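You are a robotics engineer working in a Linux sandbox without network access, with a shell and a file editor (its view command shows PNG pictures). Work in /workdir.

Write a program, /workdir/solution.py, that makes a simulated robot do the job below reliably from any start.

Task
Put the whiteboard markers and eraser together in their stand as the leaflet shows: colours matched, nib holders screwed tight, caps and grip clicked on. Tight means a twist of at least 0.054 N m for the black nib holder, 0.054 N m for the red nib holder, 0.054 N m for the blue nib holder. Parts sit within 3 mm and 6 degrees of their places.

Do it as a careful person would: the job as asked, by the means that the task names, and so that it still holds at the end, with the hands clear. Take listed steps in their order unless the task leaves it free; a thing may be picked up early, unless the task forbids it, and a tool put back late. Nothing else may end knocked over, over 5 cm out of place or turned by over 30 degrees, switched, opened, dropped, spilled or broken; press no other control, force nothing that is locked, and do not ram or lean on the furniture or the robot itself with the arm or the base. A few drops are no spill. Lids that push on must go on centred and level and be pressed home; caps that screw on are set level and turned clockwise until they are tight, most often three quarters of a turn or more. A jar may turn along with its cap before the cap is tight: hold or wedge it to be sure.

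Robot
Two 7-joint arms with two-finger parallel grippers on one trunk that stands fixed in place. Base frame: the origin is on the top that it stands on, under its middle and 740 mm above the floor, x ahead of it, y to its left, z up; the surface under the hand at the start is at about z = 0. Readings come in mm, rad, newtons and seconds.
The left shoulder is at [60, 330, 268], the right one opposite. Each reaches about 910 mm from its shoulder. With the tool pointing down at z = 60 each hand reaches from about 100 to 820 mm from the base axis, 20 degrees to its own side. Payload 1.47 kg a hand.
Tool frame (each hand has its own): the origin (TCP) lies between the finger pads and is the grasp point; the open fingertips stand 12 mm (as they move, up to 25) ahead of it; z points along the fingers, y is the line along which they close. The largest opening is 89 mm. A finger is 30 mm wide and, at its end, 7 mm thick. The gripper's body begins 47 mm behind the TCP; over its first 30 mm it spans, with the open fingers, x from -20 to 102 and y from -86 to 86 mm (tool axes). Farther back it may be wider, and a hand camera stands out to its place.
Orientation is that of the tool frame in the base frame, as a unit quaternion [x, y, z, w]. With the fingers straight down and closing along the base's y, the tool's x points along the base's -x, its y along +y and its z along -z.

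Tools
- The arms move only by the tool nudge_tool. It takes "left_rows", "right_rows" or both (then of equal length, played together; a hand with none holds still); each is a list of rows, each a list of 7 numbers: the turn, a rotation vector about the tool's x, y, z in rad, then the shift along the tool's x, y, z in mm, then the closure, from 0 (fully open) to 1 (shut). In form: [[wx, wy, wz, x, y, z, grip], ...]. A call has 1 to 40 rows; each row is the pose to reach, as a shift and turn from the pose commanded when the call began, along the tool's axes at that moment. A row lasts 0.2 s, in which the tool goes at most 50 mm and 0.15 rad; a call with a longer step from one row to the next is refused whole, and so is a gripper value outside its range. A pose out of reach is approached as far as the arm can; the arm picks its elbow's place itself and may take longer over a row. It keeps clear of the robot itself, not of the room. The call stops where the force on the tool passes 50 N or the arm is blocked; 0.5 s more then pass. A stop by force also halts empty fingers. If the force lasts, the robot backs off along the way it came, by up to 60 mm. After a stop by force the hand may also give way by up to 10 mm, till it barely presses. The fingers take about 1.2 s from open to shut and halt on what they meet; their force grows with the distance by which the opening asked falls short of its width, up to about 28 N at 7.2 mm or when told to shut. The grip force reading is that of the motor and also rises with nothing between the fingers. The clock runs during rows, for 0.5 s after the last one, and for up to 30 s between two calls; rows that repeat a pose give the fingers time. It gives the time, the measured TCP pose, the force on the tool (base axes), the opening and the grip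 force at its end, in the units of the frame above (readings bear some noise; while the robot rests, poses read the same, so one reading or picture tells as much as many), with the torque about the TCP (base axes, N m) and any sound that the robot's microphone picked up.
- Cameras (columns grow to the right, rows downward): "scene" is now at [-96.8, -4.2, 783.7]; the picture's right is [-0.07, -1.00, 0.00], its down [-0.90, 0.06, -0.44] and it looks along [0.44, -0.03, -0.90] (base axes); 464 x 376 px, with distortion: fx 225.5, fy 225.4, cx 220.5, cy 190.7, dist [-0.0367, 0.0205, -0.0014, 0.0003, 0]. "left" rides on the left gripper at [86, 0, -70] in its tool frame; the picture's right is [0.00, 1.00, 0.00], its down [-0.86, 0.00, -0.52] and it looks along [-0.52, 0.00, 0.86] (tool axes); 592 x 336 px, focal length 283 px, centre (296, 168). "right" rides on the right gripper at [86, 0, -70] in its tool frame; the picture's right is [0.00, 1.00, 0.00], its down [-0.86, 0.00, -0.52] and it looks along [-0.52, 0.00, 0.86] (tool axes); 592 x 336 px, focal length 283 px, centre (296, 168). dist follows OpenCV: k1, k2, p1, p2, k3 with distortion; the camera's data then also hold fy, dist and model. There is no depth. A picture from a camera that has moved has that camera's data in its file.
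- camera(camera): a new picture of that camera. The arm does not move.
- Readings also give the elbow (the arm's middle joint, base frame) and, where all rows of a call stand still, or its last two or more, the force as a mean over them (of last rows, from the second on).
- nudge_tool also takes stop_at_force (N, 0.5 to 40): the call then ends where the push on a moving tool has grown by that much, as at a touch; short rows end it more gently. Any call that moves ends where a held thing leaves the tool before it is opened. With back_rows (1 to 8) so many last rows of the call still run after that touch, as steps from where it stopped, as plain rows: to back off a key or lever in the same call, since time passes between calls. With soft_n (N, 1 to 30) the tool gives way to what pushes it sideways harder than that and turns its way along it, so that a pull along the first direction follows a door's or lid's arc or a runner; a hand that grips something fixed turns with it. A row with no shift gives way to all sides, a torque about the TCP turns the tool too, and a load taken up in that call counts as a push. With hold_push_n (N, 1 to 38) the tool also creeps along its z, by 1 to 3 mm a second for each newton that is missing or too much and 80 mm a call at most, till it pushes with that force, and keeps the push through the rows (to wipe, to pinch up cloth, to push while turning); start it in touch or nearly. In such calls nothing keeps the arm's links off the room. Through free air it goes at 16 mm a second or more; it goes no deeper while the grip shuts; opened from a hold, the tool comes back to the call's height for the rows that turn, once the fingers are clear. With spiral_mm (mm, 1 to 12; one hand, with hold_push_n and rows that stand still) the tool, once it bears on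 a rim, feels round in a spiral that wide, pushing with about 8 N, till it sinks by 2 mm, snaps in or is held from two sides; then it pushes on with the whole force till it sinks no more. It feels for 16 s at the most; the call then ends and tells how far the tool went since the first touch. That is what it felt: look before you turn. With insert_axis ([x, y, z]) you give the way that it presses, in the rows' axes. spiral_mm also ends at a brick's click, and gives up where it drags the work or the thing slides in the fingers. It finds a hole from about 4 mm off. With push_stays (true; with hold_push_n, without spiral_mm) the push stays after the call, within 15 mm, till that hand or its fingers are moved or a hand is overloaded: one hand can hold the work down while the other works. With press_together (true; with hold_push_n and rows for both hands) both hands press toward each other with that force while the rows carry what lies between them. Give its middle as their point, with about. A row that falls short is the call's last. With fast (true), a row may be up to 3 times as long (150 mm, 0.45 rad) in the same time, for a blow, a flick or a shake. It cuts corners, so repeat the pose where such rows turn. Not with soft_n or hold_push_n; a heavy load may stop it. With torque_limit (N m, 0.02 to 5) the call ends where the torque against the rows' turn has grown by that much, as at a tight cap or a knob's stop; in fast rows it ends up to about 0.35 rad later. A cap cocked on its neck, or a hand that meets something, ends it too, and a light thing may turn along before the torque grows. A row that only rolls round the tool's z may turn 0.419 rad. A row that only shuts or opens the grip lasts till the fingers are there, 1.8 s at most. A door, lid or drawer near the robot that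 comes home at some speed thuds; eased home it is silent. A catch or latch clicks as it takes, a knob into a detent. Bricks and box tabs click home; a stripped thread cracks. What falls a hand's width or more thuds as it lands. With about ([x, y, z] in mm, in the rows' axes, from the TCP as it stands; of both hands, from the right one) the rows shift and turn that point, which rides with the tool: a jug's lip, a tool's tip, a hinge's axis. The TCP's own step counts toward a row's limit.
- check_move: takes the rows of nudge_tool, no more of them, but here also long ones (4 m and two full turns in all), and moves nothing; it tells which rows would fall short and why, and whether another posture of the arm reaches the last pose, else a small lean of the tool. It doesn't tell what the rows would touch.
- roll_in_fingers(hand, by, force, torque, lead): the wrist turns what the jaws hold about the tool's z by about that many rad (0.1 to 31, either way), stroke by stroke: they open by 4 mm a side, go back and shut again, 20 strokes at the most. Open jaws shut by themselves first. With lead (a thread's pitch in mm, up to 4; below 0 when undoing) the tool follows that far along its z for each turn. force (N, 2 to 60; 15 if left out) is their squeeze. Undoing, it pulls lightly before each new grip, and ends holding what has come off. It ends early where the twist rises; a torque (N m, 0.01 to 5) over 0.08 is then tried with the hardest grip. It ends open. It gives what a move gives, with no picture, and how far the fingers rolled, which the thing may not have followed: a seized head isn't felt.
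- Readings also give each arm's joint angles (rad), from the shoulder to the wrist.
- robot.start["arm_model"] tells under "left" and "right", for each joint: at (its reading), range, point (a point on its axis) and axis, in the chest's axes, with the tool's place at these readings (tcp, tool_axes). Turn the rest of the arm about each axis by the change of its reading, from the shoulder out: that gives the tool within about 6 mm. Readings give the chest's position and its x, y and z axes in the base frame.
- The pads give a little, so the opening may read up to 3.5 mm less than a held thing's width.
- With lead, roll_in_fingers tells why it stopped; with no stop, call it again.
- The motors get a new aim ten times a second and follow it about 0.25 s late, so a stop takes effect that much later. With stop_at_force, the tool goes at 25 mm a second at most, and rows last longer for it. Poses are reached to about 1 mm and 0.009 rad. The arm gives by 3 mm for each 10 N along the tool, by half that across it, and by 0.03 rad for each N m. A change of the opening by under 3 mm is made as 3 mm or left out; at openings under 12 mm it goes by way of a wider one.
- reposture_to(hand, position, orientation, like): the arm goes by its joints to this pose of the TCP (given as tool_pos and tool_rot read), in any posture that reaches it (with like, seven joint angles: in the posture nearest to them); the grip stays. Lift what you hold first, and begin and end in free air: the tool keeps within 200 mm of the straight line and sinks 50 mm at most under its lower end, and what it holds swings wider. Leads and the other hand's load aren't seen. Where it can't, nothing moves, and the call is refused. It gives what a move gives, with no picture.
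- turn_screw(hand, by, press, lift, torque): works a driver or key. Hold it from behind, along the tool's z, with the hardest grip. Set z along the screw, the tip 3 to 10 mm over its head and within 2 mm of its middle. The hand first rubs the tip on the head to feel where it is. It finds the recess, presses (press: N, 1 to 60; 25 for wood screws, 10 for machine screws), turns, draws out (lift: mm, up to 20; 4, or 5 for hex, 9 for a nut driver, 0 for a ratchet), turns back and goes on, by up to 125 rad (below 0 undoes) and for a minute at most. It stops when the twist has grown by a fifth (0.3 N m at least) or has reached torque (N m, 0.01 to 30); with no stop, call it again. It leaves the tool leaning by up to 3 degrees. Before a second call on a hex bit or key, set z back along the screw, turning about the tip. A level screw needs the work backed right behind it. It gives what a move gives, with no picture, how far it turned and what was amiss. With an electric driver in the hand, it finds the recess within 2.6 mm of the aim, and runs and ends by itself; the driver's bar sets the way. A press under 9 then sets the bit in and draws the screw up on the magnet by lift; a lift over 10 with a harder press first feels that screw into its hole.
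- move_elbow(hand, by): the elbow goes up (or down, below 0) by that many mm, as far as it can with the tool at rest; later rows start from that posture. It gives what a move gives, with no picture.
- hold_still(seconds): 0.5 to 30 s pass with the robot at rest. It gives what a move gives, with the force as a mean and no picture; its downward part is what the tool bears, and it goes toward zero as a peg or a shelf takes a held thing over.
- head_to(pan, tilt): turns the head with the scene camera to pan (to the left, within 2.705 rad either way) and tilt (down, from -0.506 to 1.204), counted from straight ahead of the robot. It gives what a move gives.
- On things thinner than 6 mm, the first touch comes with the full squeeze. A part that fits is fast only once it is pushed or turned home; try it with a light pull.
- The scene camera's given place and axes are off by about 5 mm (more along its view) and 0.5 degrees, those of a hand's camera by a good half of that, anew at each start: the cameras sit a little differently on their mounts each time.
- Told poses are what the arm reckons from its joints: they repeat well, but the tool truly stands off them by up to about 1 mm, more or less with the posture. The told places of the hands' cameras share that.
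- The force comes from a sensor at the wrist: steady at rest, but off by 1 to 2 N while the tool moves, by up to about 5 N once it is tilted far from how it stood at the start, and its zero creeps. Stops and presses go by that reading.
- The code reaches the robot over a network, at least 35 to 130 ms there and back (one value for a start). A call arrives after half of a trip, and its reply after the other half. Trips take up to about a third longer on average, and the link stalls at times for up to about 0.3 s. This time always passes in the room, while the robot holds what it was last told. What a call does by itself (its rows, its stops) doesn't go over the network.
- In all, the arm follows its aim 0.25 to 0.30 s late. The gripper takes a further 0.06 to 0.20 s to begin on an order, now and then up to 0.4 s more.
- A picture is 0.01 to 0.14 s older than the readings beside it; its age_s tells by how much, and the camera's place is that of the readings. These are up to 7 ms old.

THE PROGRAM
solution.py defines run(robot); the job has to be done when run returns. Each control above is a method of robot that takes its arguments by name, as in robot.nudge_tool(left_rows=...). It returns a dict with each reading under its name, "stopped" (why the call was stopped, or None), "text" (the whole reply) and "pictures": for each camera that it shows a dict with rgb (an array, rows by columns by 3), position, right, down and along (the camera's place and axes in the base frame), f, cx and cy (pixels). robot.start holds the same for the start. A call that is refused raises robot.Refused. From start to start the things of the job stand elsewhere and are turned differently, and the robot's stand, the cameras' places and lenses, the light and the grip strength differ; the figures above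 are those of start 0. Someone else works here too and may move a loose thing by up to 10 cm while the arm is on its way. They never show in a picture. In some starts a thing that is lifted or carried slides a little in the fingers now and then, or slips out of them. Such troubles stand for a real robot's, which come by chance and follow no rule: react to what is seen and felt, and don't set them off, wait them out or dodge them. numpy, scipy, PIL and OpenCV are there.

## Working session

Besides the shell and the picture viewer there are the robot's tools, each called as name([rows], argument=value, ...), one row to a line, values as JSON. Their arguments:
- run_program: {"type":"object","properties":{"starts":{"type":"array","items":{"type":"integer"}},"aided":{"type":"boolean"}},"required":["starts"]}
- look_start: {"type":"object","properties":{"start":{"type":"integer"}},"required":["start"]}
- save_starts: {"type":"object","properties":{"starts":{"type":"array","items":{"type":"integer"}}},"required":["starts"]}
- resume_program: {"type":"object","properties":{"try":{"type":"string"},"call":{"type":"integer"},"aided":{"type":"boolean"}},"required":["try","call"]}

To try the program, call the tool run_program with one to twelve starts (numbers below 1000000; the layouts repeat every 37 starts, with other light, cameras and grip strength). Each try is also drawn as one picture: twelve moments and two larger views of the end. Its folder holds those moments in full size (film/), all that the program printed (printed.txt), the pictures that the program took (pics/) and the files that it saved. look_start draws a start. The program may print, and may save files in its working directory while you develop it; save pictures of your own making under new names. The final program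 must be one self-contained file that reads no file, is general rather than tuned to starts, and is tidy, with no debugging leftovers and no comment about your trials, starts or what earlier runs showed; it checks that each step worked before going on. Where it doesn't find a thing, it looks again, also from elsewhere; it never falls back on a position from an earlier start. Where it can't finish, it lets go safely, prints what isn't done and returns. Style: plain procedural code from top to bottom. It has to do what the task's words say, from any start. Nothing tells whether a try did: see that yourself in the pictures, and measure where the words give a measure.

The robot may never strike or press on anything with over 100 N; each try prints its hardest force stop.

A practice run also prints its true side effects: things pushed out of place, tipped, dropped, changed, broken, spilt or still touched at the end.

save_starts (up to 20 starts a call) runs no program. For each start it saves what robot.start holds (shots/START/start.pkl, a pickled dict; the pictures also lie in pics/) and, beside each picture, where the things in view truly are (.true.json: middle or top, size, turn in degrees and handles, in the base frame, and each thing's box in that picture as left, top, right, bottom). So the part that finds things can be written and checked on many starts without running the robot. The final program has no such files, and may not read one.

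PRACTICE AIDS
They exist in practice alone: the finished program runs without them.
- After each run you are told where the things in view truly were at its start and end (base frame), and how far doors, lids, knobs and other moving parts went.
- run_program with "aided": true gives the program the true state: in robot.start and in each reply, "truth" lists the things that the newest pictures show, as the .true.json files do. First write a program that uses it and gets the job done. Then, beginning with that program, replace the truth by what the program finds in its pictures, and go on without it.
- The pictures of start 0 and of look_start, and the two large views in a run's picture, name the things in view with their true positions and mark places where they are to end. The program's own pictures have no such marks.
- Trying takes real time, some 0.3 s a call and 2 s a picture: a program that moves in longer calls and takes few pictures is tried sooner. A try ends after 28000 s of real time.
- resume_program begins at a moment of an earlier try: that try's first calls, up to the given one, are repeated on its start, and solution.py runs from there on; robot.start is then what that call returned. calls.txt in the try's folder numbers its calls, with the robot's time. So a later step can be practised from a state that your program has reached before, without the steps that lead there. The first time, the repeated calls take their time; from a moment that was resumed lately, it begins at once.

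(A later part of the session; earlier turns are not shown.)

```bash
cd /workdir; for s in 370 375 381 388 394 401; do echo "== $s"; grep -E "=====|DROP|TRUE|TURN" runs/047_start$s/log.txt | cut -c1-110 | awk '{k=$0; sub(/^[ 0-9.]+/,"",k); if (k!=p) print; p=k}' | head -40; done
```

```text
== 370
  18.2 ===== pad 0
  45.5 ===== grip 2
  60.3 DROP grip [385.51 -10.79 214.76]
  65.3 TRUE grip [394.   8.  10.] 86.0 0 0.0 20.0
  65.3 ===== grip 5
  81.4 DROP grip [383.01  -2.06 169.89]
  86.3 TRUE grip [402.  44.  10.] 80.0 0 0.0 20.0
  86.3 ===== grip 8
 101.8 DROP grip [379.42 -14.08 174.65]
 106.2 TRUE grip [376. -30.  10.] 56.0 0 0.0 20.0
== 375
  31.5 ===== pad 0
  44.9 DROP pad [327.28 -20.82  77.23]
  48.9 TRUE pad [335. -19.   9.] 74.0 0 0.0 18.0
  50.6 ===== pad 1
  64.1 DROP pad [321.08 -11.03 193.17]
  68.1 TRUE pad [304.  -9.   9.] 71.0 0 0.0 18.0
  70.0 ===== grip 2
  86.7 DROP grip [ 435.55 -186.05  126.66]
  92.1 TRUE grip [ 438. -219.   10.] 17.0 0 0.0 20.0
  92.1 ===== pad 3
 114.7 DROP pad [303.3   -8.7   77.43]
 119.3 TRUE pad [300.  -6.   9.] 75.0 0 0.0 18.0
 121.5 ===== pad 4
 137.2 DROP pad [313.26  -3.23 140.16]
 142.3 TRUE pad [303. -19.   9.] 52.0 0 0.0 18.0
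 144.2 ===== grip 5
 173.4 DROP grip [ 442.99 -195.71  224.98]
 179.5 TRUE grip [ 450. -150.   10.] 55.0 0 0.0 20.0
 179.5 ===== pad 6
 193.5 DROP pad [303.17 -18.74  76.33]
 197.4 TRUE pad [304. -22.   9.] 47.0 0 0.0 18.0
 199.2 ===== pad 7
 213.1 DROP pad [315.85  -8.88 109.44]
 216.9 TRUE pad [314.  -8.   9.] 29.0 0 0.0 18.0
 219.2 ===== grip 8
 233.4 DROP grip [ 442.37 -197.96  166.32]
 237.9 TRUE grip [ 425. -201.   22.] -13.0 90 0.0 44.0
 237.9 TURN grip 2.061210916453292
 277.1 TRUE grip [ 441. -191.   50.] -82.0 90 0.0 100.0
 277.1 TURN grip 0.7646766705105771
== 381
  44.6 ===== pad 0
  58.4 DROP pad [368.2   70.3   77.03]
  63.6 TRUE pad [372.  77.   9.] -8.0 0 0.0 18.0
  65.5 ===== pad 1
  80.6 DROP pad [372.3   42.55 194.28]
  92.2 ===== grip 2
 116.8 DROP grip [384.03  50.83 143.03]
== 388
  20.3 ===== pad 0
  33.5 DROP pad [396.4  -51.72  77.73]
  37.7 TRUE pad [395. -55.   9.] 75.0 0 0.0 18.0
  40.4 ===== pad 1
  55.2 DROP pad [ 387.85 -193.26  148.83]
  59.9 TRUE pad [ 432. -222.    9.] 59.0 180 0.0 18.0
  61.7 ===== grip 2
  78.3 DROP grip [148.7  108.29 119.82]
  82.4 TRUE grip [174. 133.  10.] -172.0 0 0.0 20.0
  82.4 ===== pad 3
 100.5 DROP pad [ 431.82 -222.17   80.85]
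 105.8 TRUE pad [ 428. -234.    9.] 28.0 180 0.0 18.0
 107.9 ===== pad 4
 148.3 DROP pad [ 381.8  -195.71  231.72]
 154.8 TRUE pad [457. -73.   9.] -90.0 180 0.0 18.0
 172.2 TURN pad 2.1556265130103323
 200.6 TRUE pad [ 381. -193.   50.] -57.0 90 0.0 100.0
 200.6 TURN pad 0.766353253036539
 228.1 TRUE pad [ 380. -189.    9.] 72.0 0 0.0 18.0
 228.1 ===== grip 5
 248.4 DROP grip [138.59 115.89 215.8 ]
 253.9 TRUE grip [142. 128.  10.] 25.0 0 0.0 20.0
 253.9 ===== pad 6
 268.5 DROP pad [ 380.   -190.2    78.13]
 272.6 TRUE pad [ 381. -193.    9.] 72.0 0 0.0 18.0
 274.4 ===== pad 7
 289.1 DROP pad [ 383.86 -188.94  242.83]
 293.2 TRUE pad [ 408. -175.    9.] -34.0 0 0.0 18.0
 295.5 ===== grip 8
 312.3 DROP grip [135.36 113.88 238.94]
 316.6 TRUE grip [195.  44.  10.] 177.0 0 0.0 20.0
== 394
  31.2 ===== pad 0
  47.9 DROP pad [ 269.12 -419.78   76.83]
  53.8 TRUE pad [ 273. -421.    9.] 16.0 0 0.0 18.0
  58.6 ===== pad 1
  68.7 ===== grip 2
  90.1 DROP grip [437.5   -4.94 124.99]
  95.7 TRUE grip [430.   5.  10.] -37.0 0 0.0 20.0
  95.7 ===== pad 3
 106.7 ===== pad 4
 119.1 ===== grip 5
 143.1 DROP grip [436.47  -9.35 128.97]
 147.5 TRUE grip [438. -26.  10.] 48.0 0 0.0 20.0
 147.5 ===== grip 8
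 176.8 DROP grip [443.51  -6.94 130.42]
 181.4 TRUE grip [455.  -3.  10.] 10.0 0 0.0 20.0
== 401
  54.4 ===== pad 0
  70.8 ===== grip 2
  94.6 DROP grip [432.91 -68.94 179.61]
 111.3 TRUE grip [400. -73.  10.] -46.0 0 0.0 20.0
 111.3 ===== grip 5
 127.2 DROP grip [448.15 -75.05 138.38]
 132.8 TRUE grip [ 451. -105.   10.] -53.0 180 0.0 20.0
 132.8 TURN grip 1.8440861430728195
 158.2 TURN grip 1.8478579620854803
 167.4 ===== grip 8
```

```bash
cd /workdir; cat src/45_recognition.py
```

```text
# ------------------------------------------------------------------------------------ recognition

def lose_track(name, keep_in_rack=False):
    trust.pop(name, None)
    if name in things:
        last_seen[name] = things.pop(name)[:3, 3]
    if name in seated:
        seated.remove(name)
    if name in racked and not keep_in_rack:
        racked.remove(name)


def range_of(view, points):
    return np.linalg.norm(points - view["pose"][:3, 3], axis=-1)


def beside(view, names):
    """The pixels that show neither these things, nor the robot, nor what it holds."""
    pieces = [piece for name in names if name in things for piece in body_of(name)]
    pieces += [piece for hand, (name, grasp) in held.items() for piece in body_of(name, tool_of(hand) @ grasp)]
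    return view["seen"] * (1 - covered(view, pieces, 3))


def well_seen(view, cells):
    """Whether a small part on each of these spots of the table would have been found."""
    seen = beside(view, ["stand", "rack", "leaflet"] + seated + racked)
    around = [sample(seen, project(view, cells + offset)[None])[0] > 0.9 for offset in box((-12, 12), (-12, 12), [0])]
    return np.all(around, 0) & (range_of(view, cells) < FAR)


def is_bare(view, point):
    """Whether a picture shows nothing but wood round a spot of the table."""
    around = covered(view, [rings([(0, 55)], *point[:2])]) * beside(view, [])
    note("   bare", "%.3f" % ((around * (view["maps"]["wood"] < 0.2)).sum() / (around.sum() + 1)), around.sum())  # dbg
    return (around * (view["maps"]["wood"] < 0.2)).sum() <= 0.06 * around.sum()


def place_holder(name, pose):
    """Note where the stand or the rack is, and with it all that stands in it."""
    things[name] = pose
    for part in seated if name == "stand" else []:
        things[part] = seat_of(part) if part in done else waiting_pose_of(part)
    for part in racked if name == "rack" else []:
        things[part] = slot_of(part)


def template_of(name):
    """Points by which the stand or the rack is told from all else: colour, x, y, z, weight."""
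    top = BLOCK[name][2]
    if name == "stand":
        template = [(hue, x + dx, LABEL_ROW, top, 2) for hue, (x, _) in SOCKETS.items() for dx in (-8, 0, 8)]
        template += [("light", x, y, top, 0.7) for x in (-143, -91, -33, 25, 143) for y in (-30, 0, 30)]
        return template + [("wood", x, y, top, 0.4) for x in (-120, -40, 40, 120) for y in (-75, 75)]
    template = []
    for part, (x, y) in slots.items():
        if part not in racked:
            template += [("dark", x, y, top, 1)] + [("wood", x + dx, y, top, 0.25) for dx in (-20, 20)]
        elif kind_of(part) == "barrel":
            template += [("any", x, y, z, 0.6) for z in (55, 75, 90)] + [("wood", x + dx, y, 90, 0.5) for dx in (-26, 26)]
        else:
            template += [("light", x, y, 90, 2)] + [("wood", x + dx, y, 90, 0.5) for dx in (-20, 20)]
    return template


def match_holder(view, name, pose):
    """Fit the stand or the rack to a picture: its pose, how well its edges and its colours agree, the share in sight."""
    seen = beside(view, seated + (racked if name == "stand" else []))
    shapes = [shape_of(name)]
    if name == "stand":  # its sides may be lit as brightly as its top
        shapes.append([("plain", body_of(name, np.eye(4)))] + shapes[0][1:])
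    fits = [fit(view, shape, pose, pose, (10, 10, 0, 0, 0, 0.1), seen, (12, 8, 5, 3, 2, 2)) for shape in shapes]
    pose, support, sight = max(fits, key=lambda found: found[1])
    template = template_of(name)
    pixels = project(view, carry(pose, [point[1:4] for point in template]))[None]
    weights = sample(seen, pixels)[0] * [point[4] for point in template]
    evidence = [sample(view["maps"][point[0]], pixels)[0, i] for i, point in enumerate(template)]
    return pose, support, (weights @ evidence + 1) / (weights.sum() + 1), sight


def steepness(view, point):
    return (view["pose"][2, 3] - point[2]) / range_of(view, point)


def follow_holder(view, name):
    """Bring the place of the stand or the rack up to date, or give it up where the picture tells against it."""
    believed, top = things[name], carry(things[name], (0, 0, BLOCK[name][2]))
    pose, support, agreement, sight = match_holder(view, name, believed)
    change = (inverse(believed) @ pose)[:2, 3]  # dbg
    if sight > 0.05: note("   follow", name, change, "%.1f" % np.degrees(turn_between(believed, pose)[2]), "sup %.2f agr %.2f sight %.2f r %.0f steep %.2f" % (support, agreement, sight, range_of(view, top), steepness(view, top)))  # dbg
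    if sight < 0.2 or range_of(view, top) > FAR or steepness(view, top) < 0.3:
        return
    if support > 0.55 and agreement > 0.7:
        if range_of(view, top) < NEAR or distance(pose, believed) > 8:
            place_holder(name, pose)
    elif sight > 0.3 and (support < 0.3 or agreement < 0.6):
        note("lost", name)  # dbg
        for part in [name] + (racked if name == "rack" else []):
            lose_track(part, keep_in_rack=True)


def leaflet_foot():
    return carry(things["leaflet"], box([0], np.linspace(-1, 1, 5) * LEAFLET_WIDTH / 2, [0]))


def follow_leaflet(view):
    """Bring the leaflet's place up to date where a picture shows a good part of its edge from near by."""
    believed = things["leaflet"]
    if range_of(view, leaflet_foot()).min() < NEAR:
        seen = beside(view, [name for name in things if name != "leaflet"])
        pose, support, sight = fit(view, shape_of("leaflet"), believed, believed, (6, 6, 0, 0, 0, 0.02), seen, (12, 8, 5, 3, 2))
        if support > 0.6 and sight > 0.08:
            things["leaflet"] = pose


def find_holders(views):
    """Search the pictures for the stand and the rack, as far as they are missing."""
    for name in missing_holders():
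        masked = [dict(view, seen=beside(view, ["leaflet", "stand"])) for view in views]
        score, rough = search(masked, template_of(name), 4, np.radians(np.arange(0, 360, 3)))
        matches = [match_holder(view, name, rough) for view in masked if score > 0.35]
        matches = [match for match in matches if match[1] > 0.55 and match[2] > 0.75 and match[3] > 0.45]
        note("search", name, "%.2f" % score, rough[:2, 3], [np.round(match[1:], 2) for match in matches])  # dbg
        if matches:
            place_holder(name, max(matches, key=lambda match: match[1] * match[3])[0])


def missing_holders():
    return [name for name in ("stand", "rack") if name not in things and (name == "stand" or racked)]


def sort_rack(view):
    """Tell which part stands in which slot: of a row, the red one looks reddest and the blue one bluest."""
    for part in racked:
        shaft = rings([(z, thickness_of(part) / 2 - 1) for z in ((68, 84) if kind_of(part) == "barrel" else (45, 80))])
        top = [carry(things[part], rings(WHITE_END))] if kind_of(part) == "cartridge" else []
        mine = covered(view, [carry(things[part], shaft)]) * (1 - covered(view, top, 2))
        mine *= beside(view, [other for other in racked if other != part])
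        tints[slots[part]] = tints.get(slots[part], 1.0) + (view["rgb"] * mine[..., None]).sum((0, 1))
    for kind in RACK_ROWS:
        parts = [part for part in racked if kind_of(part) == kind]
        places = [slots[part] for part in parts]
        likeness = [[np.log(tints[place]) @ TINT[colour_of(part)] for place in places] for part in parts]
        if parts:
            slots.update((parts[i], places[j]) for i, j in zip(*linear_sum_assignment(likeness, maximize=True)))
    place_holder("rack", things["rack"])


def top_of(name):
    return body_of(name)[0][1::2]


def table_sight(view):
    """The pixels that show the table; near its edge, the wood tells just how far it goes."""
    pixels = np.stack(np.meshgrid(*map(np.arange, view["seen"].shape[::-1])), -1)
    spots, spanned = on_level(view, pixels, 10), np.zeros(view["seen"].shape, np.uint8)
    wood = pixels[(view["maps"]["wood"] > 0.7) & over_table(spots, -10)]
    if len(wood):
        cv2.fillConvexPoly(spanned, cv2.convexHull(wood.astype(np.int32)), 1)
    return spanned | over_table(spots, 25)


def free_sight(view):
    """The pixels in which a loose part may show: the table, the stand's and the rack's bare tops, colour on their sides."""
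    seen = beside(view, ["stand", "rack"]) * table_sight(view)
    for name in ("stand", "rack"):
        if name in things:
            marks = [carry(things[name], piece) for _, pieces in shape_of(name)[name == "stand":] for piece in pieces]
            marks += [carry(things[name], rings([(BLOCK[name][2], SOCKET_RADIUS)], *spot)) for spot in SOCKETS.values() if name == "stand"]
            faces = np.maximum(covered(view, [top_of(name)]), covered(view, body_of(name), 3) * view["vivid"])
            seen = np.maximum(seen, faces * (1 - covered(view, marks, 3)))
    if "leaflet" in things:
        margin = LEAFLET_MARGIN * (range_of(view, leaflet_foot()).min() < NEAR)
        printed = np.maximum(body_of("leaflet", np.eye(4))[0], (margin, -np.inf, 0))
        seen *= 1 - covered(view, [carry(things["leaflet"], printed)], 3)
    return seen * beside(view, seated + racked)


def patch_of(view, name, pose):
    return covered(view, [carry(pose, piece) for piece in shape_of(name)[0][1]])


def overlap(patch, blob, seen):
    """How well a patch and a blob agree; the blob's half-sure pixels may lie inside the patch or outside."""
    return (patch * np.minimum(2 * blob, 1)).sum() / ((patch * seen).sum() + ((1 - patch) * ramp(blob, 0.5, 1)).sum() + 1)


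def level_at(point):
    """The height of what a loose part would rest on at a spot."""
    for name in ("stand", "rack"):
        if name in things and (abs(carry(inverse(things[name]), point)[:2]) < np.array(BLOCK[name][:2]) / 2 - 2).all():
            return BLOCK[name][2]
    return 0.0


def centre_of(mask):
    moments = cv2.moments(mask)
    return np.array([moments["m10"], moments["m01"]]) / max(moments["m00"], 1e-6)


def pale(view):
    return view["maps"]["plain"] * (1 - view["maps"]["dark"])


def paleness(view, patch):
    return (patch * pale(view)).sum() / (patch.sum() + 1)


def has_band(view, pose):
    """Whether a picture shows the white label of a barrel at the pose."""
    return paleness(view, covered(view, [carry(pose, rings([(z, 8) for z in BAND]))])) > 0.35


def explain(view, seen, blob, name):
    """The resting pose in which a part looks most like a blob, and how like: (score, pose)."""
    pixel = centre_of(blob)
    level = level_at(on_level(view, pixel, BLOCK["stand"][2] + 6))
    height = level + thickness_of(name) / (2 if kind_of(name) in PROFILE else 5)
    point = on_level(view, pixel, height)
    if not 0.3 < blob.sum() / (patch_of(view, name, shift(z=level) @ lying(name, point, 0)).sum() + 1) < 3:
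        return 0, None
    guesses = []
    headings = ALL_ROUND[:12] if kind_of(name) in ("cap", "pad", "grip") else ALL_ROUND
    poses = [lying(name, point, heading) for heading in headings] + [standing(point)]
    if name in BLOCK and name in let_go_at:
        poses += [pose for heading in headings for pose in ways_to_rest(name, point, heading)[2:]]
    for pose in poses:
        pose = shift(z=level) @ pose
        for _ in range(2):
            pose = shift(*(point - on_level(view, centre_of(patch_of(view, name, pose) * seen), height))) @ pose
        guesses.append((overlap(patch_of(view, name, pose), blob, seen), pose))
    found = [(0, None)]
    guesses = [guess for guess in guesses if guess[0] > 0.5 and (kind_of(name) != "barrel" or has_band(view, guess[1]))]
    for _, pose in sorted(guesses, key=lambda guess: -guess[0])[:4]:
        pose, support, sight = fit_on_table(view, shape_of(name), pose, middle_of(name, pose), seen, (4, 3, 2, 2))
        found.append((overlap(patch_of(view, name, pose), blob, seen) * (0.5 + 0.5 * support) * (sight > 0.7), pose))
    return max(found, key=lambda guess: guess[0])


def sightings(view, seen, names):
    """Those loose parts, all of one colour, that a picture shows: name -> (pose, how well it is seen)."""
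    if not names:
        return {}
    kernel, colour = np.ones((3, 3), np.uint8), view["maps"][colour_of(names[0])] * seen
    colour = cv2.morphologyEx(cv2.morphologyEx(colour, cv2.MORPH_OPEN, kernel), cv2.MORPH_CLOSE, kernel) * seen
    count, labels, boxes, centres = cv2.connectedComponentsWithStats((colour > 0.35).astype(np.uint8))
    blobs = []
    for label in np.flatnonzero(boxes[1:, 4] > 40) + 1:
        point, blob = on_level(view, centres[label], 10), np.pad(labels == label, 3).astype(np.uint8)
        rim = cv2.dilate(blob, kernel, iterations=2) - blob
        whole = np.pad(seen, 3)[rim > 0].mean()
        worth = ramp(whole, 0.5, 0.9) * min(NEAR / range_of(view, point), 1) * ramp(steepness(view, point), 0.1, 0.45)
        better_known = any(np.linalg.norm(middle_of(name) - point) < 30 and trust.get(name, 0) > worth
                           for name in names if name in things)
        if whole > 0.55 and range_of(view, point) < FAR + 40 and not better_known:
            blobs.append((colour * cv2.dilate(blob, kernel)[3:-3, 3:-3], worth))
    if not blobs:
        return {}
    options = [[explain(view, seen, blob, name) for blob, _ in blobs] for name in names]
    least = 0.7 if kind_of(names[0]) in BLOCK else 0.58
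    merits = np.array([[max(score - least, 0) for score, _ in row] for row in options])
    SCORES[0] = {names[i]: (merits[i, j] + least, merits[:, j] + least, blobs[j][1]) for i, j in zip(*linear_sum_assignment(merits, maximize=True))}  # dbg
    pairs = zip(*linear_sum_assignment(merits, maximize=True))
    return {names[i]: (options[i][j][1], blobs[j][1] * ramp(options[i][j][0], 0.45, 0.82)) for i, j in pairs if merits[i, j] > 0}


def end_for_end(name, pose):
    """The pose of a part that is turned over on its place, its lower end where the upper one was."""
    return pose @ shift(z=length_of(name)) @ tip_over(np.pi) @ spin(np.pi)


def is_gone(view, seen, name, found):
    """Whether a picture shows the place of a loose part bare, or another part there."""
    patch, middle = patch_of(view, name, things[name]), middle_of(name)
    for other, (pose, worth) in found.items():
        clash = 35 if kind_of(other) == "barrel" else 14 * (worth >= trust.get(name, 0))
        if other != name and np.linalg.norm(middle_of(other, pose) - middle) < clash:
            return True
    around = covered(view, body_of(name), 6)
    in_sight = (around * seen).sum() > 0.92 * around.sum() and around[1:-1, 1:-1].sum() == around.sum() > 100
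    return in_sight and range_of(view, middle) < FAR and (view["maps"][colour_of(name)] * around).sum() < 0.25 * patch.sum()


def taken_by(view, found):
    return covered(view, [piece for name, (pose, _) in found.items() for piece in body_of(name, pose)], 2)


def note_on_end(view, name):
    """A long part may stand on end right below where it left the fingers; tells whether a picture shows it there."""
    pose = shift(z=level_at(let_go_at[name])) @ standing(let_go_at[name])
    seen = beside(view, in_front_of(view, middle_of(name, pose)))
    pose, support, sight = fit_on_table(view, shape_of(name), pose, middle_of(name, pose), seen, (12, 8, 5, 3, 2, 2))
    ON_END[0] = support, sight, 0, is_shown(view, name, pose), pose  # dbg
    if support < 0.24 or sight < 0.6 or not is_shown(view, name, pose):
        return False
    things[name], trust[name], let_go_at[name] = pose, 1, middle_of(name, pose)
    note("   on end", name, OFF(name))  # dbg
    return True


def note_parts(view, focus):
    """Bring the places of the loose parts up to date."""
    free, busy = free_sight(view), seated + racked + in_hands()
    on_end = [name for name in slots if name in let_go_at and name not in busy and note_on_end(view, name)]
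    free, busy = free * beside(view, on_end), busy + on_end
    tops = covered(view, [top_of(name) for name in ("stand", "rack") if name in things])
    for colour in ("plain", "green") + COLOURS[::-1]:
        names = [name for name in PARTS if colour_of(name) == colour and name not in busy]
        seen = free * beside(view, ["stand", "leaflet"]) if colour == "plain" else free
        barrel = [name for name in names if kind_of(name) == "barrel"]
        found = sightings(view, seen, barrel)
        found.update(sightings(view, seen * (1 - taken_by(view, found)), [name for name in names if name not in barrel]))
        for name in names:
            open_to = seen * (1 - tops) if name in things and middle_of(name)[2] < 30 else seen
            if name in things and is_gone(view, open_to, name, found):
                note("gone", name, things[name][:3, 3])  # dbg
                lose_track(name)
            if name in found and found[name][1] >= trust.get(name, 0):
                pose, trust[name] = found[name]
                note_part(view, name, pose)
            elif name == focus and name in things:
                pose, support, sight = fit_on_table(view, shape_of(name), things[name], middle_of(name), open_to)
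                note("   tracked", name, support, sight)  # dbg
                if support > (0.38 if name in slots else 0.55) and sight > 0.4:
                    note_part(view, name, pose)
                elif sight > 0.6:
                    lose_track(name)
        free = free * (1 - taken_by(view, found))


def note_part(view, name, pose):
    """Take a sighting for true; a cap's open end is the one that looks dark within."""
    if name not in things or np.linalg.norm(middle_of(name, pose) - middle_of(name)) > 20:
        oriented.pop(name, None)
    elif kind_of(name) in ("cap", "pad", "grip"):
        alike = [turned @ spin(turn) for turned in (pose, end_for_end(name, pose)) for turn in (0, np.pi)[:1 + (name in BLOCK)]]
        pose = max(alike, key=lambda turned: (turned * things[name])[:3, :3].sum(0) @ (name in BLOCK, 0, 1))
    things[name] = pose
    away = range_of(view, middle_of(name))
    end_on = (middle_of(name) - view["pose"][:3, 3]) @ pose[:3, 2] / away
    if kind_of(name) == "cap" and abs(end_on) > 0.5 and away < NEAR and not is_upright(pose):
        facing, brightness = pose if end_on > 0 else end_for_end(name, pose), view["rgb"].sum(2)
        bore, inner, outer = (covered(view, [carry(facing, rings([(0, radius)]))]) > 0 for radius in (5, 7.5, 9.5))
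        if (outer > inner).sum() > 20 and bore.any() and view["seen"][outer].mean() > 0.9:
            shade = (np.median(brightness[bore]) + 1e-3) / (np.median(brightness[outer > inner]) + 1e-3)
            openness = np.log(BORE_SHADE[colour_of(name)] / shade)
            SHADE[0] = shade, abs(end_on), facing; note("   shade", name, "%.2f %.2f" % (shade, end_on))  # dbg
            if abs(openness) > max(oriented.get(name, 0), 0.15):
                things[name], oriented[name] = facing if openness > 0 else end_for_end(name, facing), abs(openness)
    note("   noted", name, OFF(name), "r %.0f" % away, "oriented" * (name in oriented))  # dbg


def in_front_of(view, point):
    """The parts in the stand and in the rack that may hide what stands at a point."""
    return [name for name in seated + racked if name in things and range_of(view, middle_of(name)) < range_of(view, point)
            and np.linalg.norm((middle_of(name) - point)[:2]) > 12]


def is_shown(view, name, pose):
    """Whether a picture shows the upper end of a part that stands at the pose; None if it can't tell."""
    kind, middle = kind_of(name), middle_of(name, pose)
    low = length_of(name) - 18
    ends = [np.maximum(piece, (-99, -99, low)) * (0.8, 0.8, 1) for piece in body_of(name, np.eye(4)) if piece[:, 2].max() > low]
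    patch = covered(view, [carry(pose, piece) for piece in ([rings(IN_MOUTH)] if kind == "cartridge" else ends)])
    alike = [other for other in seated + racked if other != name and colour_of(other) == colour_of(name)]
    seen = patch * beside(view, in_front_of(view, middle) + ([] if kind == "cartridge" else alike))
    if kind == "cap":  # its flat top may glare
        seen *= 1 - covered(view, [carry(pose, rings([(length_of(name), 10.5)]))], 1) * pale(view)
    if seen.sum() < max(0.4 * patch.sum(), 25) or range_of(view, middle) > NEAR or patch[1:-1, 1:-1].sum() < patch.sum():
        return None
    share = paleness(view, seen) if kind == "cartridge" else (seen * view["maps"][colour_of(name)]).sum() / seen.sum()
    note("   shown", name, "%.2f" % share)  # dbg
    return None if 0.35 < share < 0.65 else bool(share > 0.5)


def note_returns(view):
    """A part that went missing over its slot or its seat may have dropped in there."""
    for name in [name for name in PARTS if name in last_seen and name not in [*things, *racked, *in_hands()]]:
        homes = [(racked, slot_of(name))] if name in slots and "rack" in things else []
        if RESTS_ON[name] in done + ["stand"] and name != "pad":
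            homes.append((seated, waiting_pose_of(name)))
        for company, pose in homes:
            if np.linalg.norm((last_seen[name] - pose[:3, 3])[:2]) < 40 and name not in things and is_shown(view, name, pose):
                note("returned", name, pose[:3, 3])  # dbg
                company.append(name)
                things[name] = pose


def take_stock(views, focus=None):
    """Bring what is known of the things up to date with the last of these pictures."""
    for name in [name for name in ("stand", "rack") if name in things and (name == "stand" or racked)]:
        follow_holder(views[-1], name)
    find_holders(views)
    if "leaflet" in things:
        follow_leaflet(views[-1])
    if racked and "rack" in things:
        sort_rack(views[-1])
    if not missing_holders():
        note_returns(views[-1])
        note_parts(views[-1], focus)
```

```bash
cd /workdir; cat src/60_skills.py
```

```text
# ---------------------------------------------------------------------------------------- looking

def arrive(robot, plan):
    """Go to the first pose of a plan; where that fails, the plan is shunned from then on."""
    _, hand, chain, poses = plan
    if travel(robot, hand, chain) and settle(robot, hand, poses[0], 1.5):
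        return True
    note("not arrived", hand, chain[0], joints_of(hand))  # dbg
    shunned.append(plan)
    return False


def arrive_by(robot, planner):
    """Plan and go, anew where the way proves shut; gives the plan that got there, or None."""
    for _ in range(3):
        plan = planner()
        if not plan or arrive(robot, plan):
            return plan
    return None


def look(robot, hand, focus=None, earlier=()):
    view = take_picture(robot, hand)
    take_stock([*earlier, view], focus)
    return view


def look_from(robot, plan, focus=None, earlier=()):
    """Carry out a plan for a view; gives the picture, or None."""
    if plan is None or plan[1] in held:
        return None
    set_fingers(robot, plan[1], FULLY_OPEN)
    return look(robot, plan[1], focus, earlier) if arrive(robot, plan) else None


def scan(robot, names):
    """Look over the table, outward from where the things were last seen, till they are all found."""
    cells, spare = table_cells(25)
    doubt, views = 1.0 * (spare > 0), []
    for _ in range(50):
        missing = [name for name in names if name not in things]
        if not missing or len(views) == 24:
            break
        off = np.linalg.norm((cells - last_seen.get(missing[0], MIDDLE))[:, :2], axis=1)
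        likely = np.exp(-off / (200 + 5 * len(views) ** 2)) * doubt
        candidates = np.argsort(-likely)[:300:3]
        nearness = np.exp(-np.linalg.norm(cells[candidates, None] - cells, axis=2) ** 2 / 150 ** 2)
        spot = cells[candidates[np.argmax(nearness @ likely * doubt[candidates])]]
        doubt[np.linalg.norm(cells - spot, axis=1) < 60] *= 0.3
        headings = ALL_ROUND[::2] + chance.random()
        note("find", len(missing), missing[0], "spot", spot, "doubt %.0f" % doubt.sum())  # dbg
        away = 270 if missing[0] in last_seen and len(views) < 2 else 400
        some = headings if len(views) < 6 else chance.permutation(headings)[:4]
        plan = plan_view(spot, away, (0.3, 0.65), some) or plan_view(spot, 290, (0.1, 0.5, 0.9), headings)
        view = look_from(robot, plan, earlier=views[-4:])
        if view:
            views.append(view)
            doubt[well_seen(view, cells)] *= 0.06
    return all(name in things for name in names)


def find(robot, names):
    """Make sure of the things' places; the stand and the rack come first, as the parts are told from them."""
    return scan(robot, missing_holders()) and scan(robot, names)


def is_in_place(robot, name):
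    """See that a part stands in its seat: from where the nearer hand is, and in doubt from better places."""
    view, denials = look(robot, min(HANDS, key=lambda hand: distance(tool_of(hand), seat_of(name)))), 0
    for slants in ((0.65, 0.9), (0.5, 0.8), None):
        shown = is_shown(view, name, things[name]) if view and "stand" in things else None
        denials += shown is False
        if shown or denials == 2 or slants is None or not find(robot, []):
            return shown or not denials
        top = carry(seat_of(name), (0, 0, length_of(name)))
        view = look_from(robot, plan_view(top, 210, slants, ALL_ROUND[::2] + chance.random()))


def find_open_end(robot, name):
    """Look into a lying cap from either end, till it is clear which end is open."""
    for slant, side in ((0.95, 0), (0.95, 0.4), (0.78, 0.55)):
        if name in oriented or name not in things:
            return
        axis = heading_of(things[name][:3, 2])
        headings = [axis + turn + offset for turn in (0, np.pi) for offset in {-side, side}]
        look_from(robot, plan_view(middle_of(name), 190, (slant,), headings, skip=[name]), name)


# --------------------------------------------------------------------------------------- handling

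def grips(hand, thickness):
    return -3.5 < width_of(hand) - thickness < 2


def holds_well(hand):
    """The fingers close further when a part has slid to their edge."""
    return hand in held and width_of(hand) > girth[hand] - 1.3


def height_over(hand, pose):
    return tool_of(hand)[2, 3] - pose[2, 3]


def bear(robot, hand, unloaded, push, aim=None):
    """Bring the tool's push to a force (base axes), in small steps that may keep it over an aim."""
    give, was_missing = 0.52, 0
    for _ in range(14):
        here, missing = tool_of(hand), push + force_on(hand) - unloaded
        if abs(missing[2]) < 2 and np.linalg.norm(missing[:2]) < 2 + (aim is not None) * abs(push[2]) / 6:
            return
        if missing[2] * was_missing < -6:  # overshot: the arm is stiff in this posture
            give = max(0.55 * give, 0.25)
        target, was_missing = here if aim is None else aim, missing[2]
        move = np.clip((target - here)[:3, 3] + 0.3 * missing, -2.5, 2.5)
        move[2] = np.clip(give * missing[2], -4.5, 6)
        nudge(robot, hand, [row(hand, np.cross(here[:3, 2], target[:3, 2]) @ here[:3, :3], move @ here[:3, :3])])
        note("   bear", push, force_on(hand) - unloaded, (tool_of(hand) - target)[:3, 3], sounds[-1:])  # dbg


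def ease_off(robot, hand, unloaded, aim=None):
    bear(robot, hand, unloaded, np.zeros(3), aim)


def squeezed(grasp):
    """A part that lay askew between the fingers is turned into line with them."""
    origin, axis = grasp[:3, 3], grasp[:3, 2]
    if not 0.15 < abs(axis[1]) < 0.985:
        return grasp
    pivot = origin - axis * origin[1] / axis[1]
    return frame(pivot, Rotation.align_vectors([axis * (1, 0, 1)], [axis])[0].as_matrix()) @ shift(*-pivot) @ grasp


def pick_up(robot, name, plan):
    """Take a part as planned, after a last look at it."""
    _, hand, _, (above, tool) = plan
    believed, width = things[name], span_of(name, tool)
    set_fingers(robot, hand, width)
    if not arrive(robot, plan):
        return False
    look(robot, hand, name)
    if name not in things:
        return False
    change = things[name] @ inverse(believed)
    above, tool = change @ above, change @ tool
    if (distance(things[name], believed) > 15 or np.linalg.norm(turn_between(things[name], believed)) > 0.3
            or hand_room(tool, hand_balls(width), obstacles([name])) < -3):
        note("moved", name, believed[:3, 3], things[name][:3, 3])  # dbg
        return False
    if settle(robot, hand, above) and not glide(robot, hand, tool, 5, stop_at_force=5):
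        note("touched", name, (tool_of(hand) - tool)[:3, 3], force_on(hand))  # dbg
        glide(robot, hand, shift(z=1.5) @ tool_of(hand))
    elif is_at(hand, tool, 4):
        settle(robot, hand, tool)
    if not is_at(hand, tool, 4):
        note("SHORT", name, (tool_of(hand) - tool)[:3, 3])  # dbg
        shunned.append(plan)
        glide(robot, hand, above, 12)
        return False
    set_fingers(robot, hand, 0)
    note("gripped", name, hand, width_of(hand), (tool_of(hand) - tool)[:3, 3], force_on(hand))  # dbg
    if min(thickness_of(name), width - FINGER_GAP) - 3.5 < width_of(hand) < width - FINGER_GAP + 5:
        (taken_upright.add if is_upright(things[name]) else taken_upright.discard)(name)
        held[hand], girth[hand] = (name, squeezed(inverse(tool) @ things[name])), width_of(hand)
        above = above @ inverse(tool) @ tool_of(hand)
    else:
        set_fingers(robot, hand, width)
    lose_track(name)
    let_go_at.pop(name, None)
    glide(robot, hand, above, 12)
    return hand in held


def rake_out(robot, name):
    """Push or roll a part to where the fingers can get round it; afterwards it has to be found anew."""
    plan, believed = name not in racked and plan_rake(name), middle_of(name)
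    if plan:
        _, hand, _, (above, start, end) = plan
        set_fingers(robot, hand, 0)
        if arrive(robot, plan) and look(robot, hand, name) and name in things and np.linalg.norm(middle_of(name) - believed) < 4:
            glide(robot, hand, start, 2.5, stop_at_force=3)
            note("rake", name, (tool_of(hand) - start)[:3, 3], force_on(hand), (end - start)[:3, 3], start[:3, 2])  # dbg
            if not is_at(hand, start, 9) or not glide(robot, hand, end @ inverse(start) @ tool_of(hand), 5, stop_at_force=7):
                shunned.append(plan)
            note("raked", name, (tool_of(hand) - end)[:3, 3], force_on(hand))  # dbg
            glide(robot, hand, above @ inverse(start) @ tool_of(hand), 12)
        elif name in things:
            return
    lose_track(name)


def release(robot, hand, pose, way_out):
    """Open the fingers from a part that now rests at the pose, and draw them away."""
    name, _ = held.pop(hand)
    things[name], trust[name], let_go_at[name] = pose, 1, middle_of(name, pose)
    set_fingers(robot, hand, width_of(hand) + FINGER_GAP)
    glide(robot, hand, way_out, 12)


def lay_down(robot, hand):
    """Set the part in a hand down on a free spot of the table; failing that, on whatever is below it."""
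    for _ in range(4):
        plan = hand in held and plan_laying(hand)
        if plan and arrive(robot, plan) and hand in held:
            (name, grasp), (above, tool), unloaded = held[hand], plan[3], force_on(hand)
            if is_bare(look(robot, hand), middle_of(name, tool @ grasp)):
                glide(robot, hand, shift(z=20) @ tool, 8, stop_at_force=4)
                glide(robot, hand, tool, 2.5, stop_at_force=3)
            if hand in held and height_over(hand, tool) < 15:
                ease_off(robot, hand, unloaded)
                release(robot, hand, shift(z=-0.5) @ tool @ grasp, above)
                note("laid", name, things[name][:3, 3])  # dbg
                return
            glide(robot, hand, above)
            shunned.append(plan)
    if hand in held:
        (name, grasp), above = held[hand], tool_of(hand)
        note("LAST RESORT", name, above[:3, 3])  # dbg
        glide(robot, hand, shift(z=-above[2, 3]) @ above, 8, stop_at_force=3)
        if hand in held:
            release(robot, hand, tool_of(hand) @ grasp, above)
        lose_track(name)


def line_up(robot, hand):
    """Look at the stand and the held part, and bring the part over its seat; gives the poses of seating."""
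    for _ in range(3):
        if not holds_well(hand):
            return None
        look(robot, hand)
        if "stand" not in things:
            return None
        name, grasp = held[hand]
        turn = heading_of((inverse(seat_of(name)) @ tool_of(hand) @ grasp)[:2, 0])
        if kind_of(name) in BLOCK:
            turn = np.round(turn / np.pi) * np.pi
        poses = seating(name, seat_of(name) @ spin(turn) @ inverse(grasp))
        if not is_at(hand, poses[1], 25) or hand_room(poses[2], hand_balls(width_of(hand)), obstacles([name])) < -5:
            return None
        if is_at(hand, poses[1], 4):
            return poses
        settle(robot, hand, poses[1])
    return None


def tap_round(robot, hand, spots):
    """Press the held part lightly on what it rests on, at one spot after another; tells whether it sank."""
    sunk = tool_of(hand)[2, 3] - 1.6
    step(robot, hand, [(0, 0, -2), (0, 0, -3.5)])
    for x, y in np.diff(spots, axis=0):
        note("   tap", "%.1f" % (tool_of(hand)[2, 3] - sunk - 1.6), tool_of(hand)[:2, 3], force_on(hand))  # dbg
        if not holds_well(hand) or tool_of(hand)[2, 3] < sunk:
            break
        step(robot, hand, [(0, 0, 5.5), (x, y, 5.5), (x, y, 5.5), (x, y, 2), (x, y, 0)])
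    return tool_of(hand)[2, 3] < sunk


def wriggle(robot, hand, unloaded):
    """Feel for a barrel's socket in a spiral, and twist the barrel where it sticks; tells whether it sank."""
    grasp, sunk = held[hand][1], tool_of(hand)[2, 3] - 7
    nudge(robot, hand, [row(hand)] * 2, hold_push_n=6, spiral_mm=4, insert_axis=(-grasp[:3, 2]).tolist())
    for turn in (0.3, -0.3, -0.3, 0.3):
        note("   tap", "%.1f" % (tool_of(hand)[2, 3] - sunk - 7), tool_of(hand)[:2, 3], force_on(hand))  # dbg
        if not holds_well(hand) or tool_of(hand)[2, 3] < sunk:
            break
        bear(robot, hand, unloaded, -5 * UP)
        nudge(robot, hand, [row(hand, turn * k / 3 * grasp[:3, 2]) for k in (1, 2, 3)], about=grasp[:3, 3].tolist())
    return tool_of(hand)[2, 3] < sunk


def level_shift(tool, across, along):
    return shift(*(across * np.cross(tool[:3, 1], UP) + along * tool[:3, 1]))


def feel_slide(robot, hand, above, name):
    """Touch the held part on the rim of its seat; gives how much lower it hangs in the fingers than was thought."""
    balls, solids = hand_balls(width_of(hand)), obstacles([RESTS_ON[name]])
    starts = [level_shift(above, *side * np.array(ON_RIM[kind_of(name)])) @ above for side in (1, -1)]
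    start = max(starts, key=lambda pose: hand_room(shift(z=-WAITS_ABOVE) @ pose, balls, solids))
    settle(robot, hand, start, stop_at_force=5)
    touched = not glide(robot, hand, shift(z=-WAITS_ABOVE - 5.5) @ start, 2.5, stop_at_force=3.5)
    slide = height_over(hand, start) + WAITS_ABOVE
    note("felt", touched, "%.1f" % slide, force_on(hand))  # dbg
    glide(robot, hand, start)
    return slide if touched else 0


def lower_into_seat(robot, hand, let_go, entrance):
    """Lower the held part till it rests, feeling for the way in where it meets a rim; tells whether it is in."""
    kind, unloaded = kind_of(held[hand][0]), force_on(hand)
    hangs = kind == "cartridge"
    for _ in range(6):
        lowest = shift(z=-height_over(hand, let_go) - (0 if hangs else 5)) @ tool_of(hand)
        rests = not glide(robot, hand, lowest, 2.5, stop_at_force=3.5) or (force_on(hand) - unloaded)[2] > 1.5
        height = height_over(hand, let_go)
        deep = height < SEATED_WITHIN[kind] or "snap" in sounds
        note("down", kind, rests, (tool_of(hand) - let_go)[:3, 3], force_on(hand) - unloaded, width_of(hand))  # dbg
        if not holds_well(hand) or not rests or height > entrance + 12 or (deep and kind != "nib holder"):
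            break
        if kind == "barrel":
            sank = wriggle(robot, hand, unloaded)
        else:
            spread = TAP_SPREAD[kind] * (1 if height > entrance - 8 else 0.5)
            sank = tap_round(robot, hand, THREAD_TAPS if deep else RIM_TAPS * spread)
        ease_off(robot, hand, unloaded)
        if not sank:
            break
    ease_off(robot, hand, unloaded)
    if kind == "nib holder":  # one that sinks nowhere has caught its thread, and would draw the barrel out with it
        return hand in held and rests and (deep or holds_well(hand) and height < entrance + 3)
    return holds_well(hand) and deep and (rests or hangs)


def put_in(robot, hand):
    """Bring the held part into its seat and let it go there."""
    name, grasp = held[hand]
    kind = kind_of(name)
    plan = arrive_by(robot, lambda: holds_well(hand) and plan_seating(hand, name, grasp))
    if not plan or not holds_well(hand) or not settle(robot, hand, plan[3][1], stop_at_force=5):
        return False
    for attempt, offset in enumerate((0, 4.5, -4.5)):
        poses = line_up(robot, hand)
        if not poses:
            break
        high, above, let_go = (level_shift(pose, offset, 0) @ pose for pose in poses)
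        entrance = (above - let_go)[2, 3] - WAITS_ABOVE
        if kind in ON_RIM:
            let_go = shift(z=feel_slide(robot, hand, above, name)) @ let_go
        if settle(robot, hand, above, stop_at_force=5) and holds_well(hand) and lower_into_seat(robot, hand, let_go, entrance):
            release(robot, hand, waiting_pose_of(name), high)
            return True
        upside_down = kind == "cap" and attempt and height_over(hand, let_go) > 20
        settle(robot, hand, shift(z=-height_over(hand, above)) @ tool_of(hand))
        if hand in held and upside_down:
            held[hand], oriented[name] = (name, end_for_end(name, grasp)), 0
            taken_upright.discard(name)
            break
    glide(robot, hand, shift(z=-height_over(hand, plan[3][0])) @ tool_of(hand))
    return False


def over_seat(robot, name, plan, width):
    """Go above a part that waits in its seat and look again; gives the plan's poses, brought up to date."""
    if plan is None:
        return None
    planned = seat_of(name)
    set_fingers(robot, plan[1], max(width, 40))
    if not arrive(robot, plan):
        return None
    view = look(robot, plan[1])
    if "stand" not in things or distance(seat_of(name), planned) > 12 or is_shown(view, name, things[name]) is False:
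        return None
    set_fingers(robot, plan[1], width)
    poses = [seat_of(name) @ inverse(planned) @ pose for pose in plan[3]]
    return poses if settle(robot, plan[1], poses[0]) else None


def twist(robot, hand, angle, **options):
    count = int(abs(angle) / 0.4) + 1
    nudge(robot, hand, [row(hand, (0, 0, angle * k / count)) for k in range(1, count + 1)], **options)


def screw_tight(robot, name):
    """Run a nib holder down under a light push, then twist it home."""
    plan = plan_strokes(name)
    poses = over_seat(robot, name, plan, STEM + FINGER_GAP)
    if not poses:
        return False
    hand, stroke = plan[1], sum(turn_between(a, b)[2] for a, b in zip(poses, poses[1:]))
    turned, hard_strokes, tight = 0.0, 0, False
    while not tight and stroke > 0.6 and turned < 2.5 * RUN_DOWN and hard_strokes < 4:
        aim = shift(z=max(RESTS_HIGH["nib holder"] + 2.5 - turned * PITCH / (2 * np.pi), 2)) @ poses[1]
        if not settle(robot, hand, aim, **({} if turned else {"stop_at_force": 5})):
            break
        unloaded = force_on(hand)
        set_fingers(robot, hand, 0)
        note("stroke", name, hand, "%.1f of %.1f" % (turned, stroke), width_of(hand), force_on(hand) - unloaded, joints_of(hand), TWIST(name))  # dbg
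        if not STEM - 3.5 < width_of(hand) < thickness_of(name) + 2:
            break
        if turned < RUN_DOWN or not grips(hand, STEM):
            twist(robot, hand, stroke, hold_push_n=6 if turned < RUN_DOWN else 14)
            note("   turned", (tool_of(hand) - poses[1])[:3, 3], force_on(hand) - unloaded, now[hand + "_moment"])  # dbg
        else:
            hard_strokes += 1
            tight = twist_home(robot, hand, aim, unloaded, stroke)
        made = wrap(heading_of(aim[:2, 0]) - heading_of(tool_of(hand)[:2, 0]), -0.5)
        turned, stroke = turned + made, stroke if made > stroke - 0.2 else made - 0.3
        ease_off(robot, hand, unloaded, aim)
        set_fingers(robot, hand, STEM + FINGER_GAP)
        if not tight:
            twist(robot, hand, -made)
    if not tight:
        shunned.append(plan)
    note("screwed", name, tight, TWIST(name))  # dbg
    set_fingers(robot, hand, STEM + FINGER_GAP)
    glide(robot, hand, shift(z=50) @ tool_of(hand), 12)
    return tight


def twist_home(robot, hand, aim, unloaded, stroke):
    """One stroke with the barrel wedged in its socket; tells whether the twist rose well past tight.

    The push goes down and along the stand, toward its middle, where it can neither slide nor tip it.
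    """
    slack, steps, high_readings = now[hand + "_moment"][2], max(int(stroke / 0.3), 6), 0
    bear(robot, hand, unloaded, -30 * UP, aim)
    for count in range(steps):
        bear(robot, hand, unloaded, min(6 + 0.5 * count, 10) * things["stand"][:3, 0] - 32 * UP)
        twist(robot, hand, stroke / steps)
        high_readings += count > 0 and now[hand + "_moment"][2] - slack > 1.35 * TIGHT
        note("   hard", (tool_of(hand) - aim)[:3, 3], force_on(hand) - unloaded, now[hand + "_moment"], slack, TWIST(seated[-1]))  # dbg
        if high_readings == 2:
            break
    bear(robot, hand, unloaded, -30 * UP)
    return high_readings == 2


def press_home(robot, name):
    """Press on a cap or the grip with shut fingers till it snaps on."""
    plan = plan_press(name)
    poses = over_seat(robot, name, plan, 0)
    if not poses:
        return False
    hand, (above, tool) = plan[1], poses
    unloaded = force_on(hand)
    if glide(robot, hand, shift(z=10) @ tool, 5, stop_at_force=4):
        glide(robot, hand, shift(z=-4) @ tool, 1.5, stop_at_force=3)
    aim = tool_of(hand)
    note("press", name, (aim - tool)[:3, 3], force_on(hand) - unloaded)  # dbg
    if -2.5 < height_over(hand, tool) < 5:
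        for force in (10, 16, 22, 28, 33, 37, 41, 44):
            bear(robot, hand, unloaded, -force * UP, aim)
            if "snap" in sounds and force > 25:
                break
    ease_off(robot, hand, unloaded, aim)
    glide(robot, hand, above, 12)
    return "snap" in sounds
```

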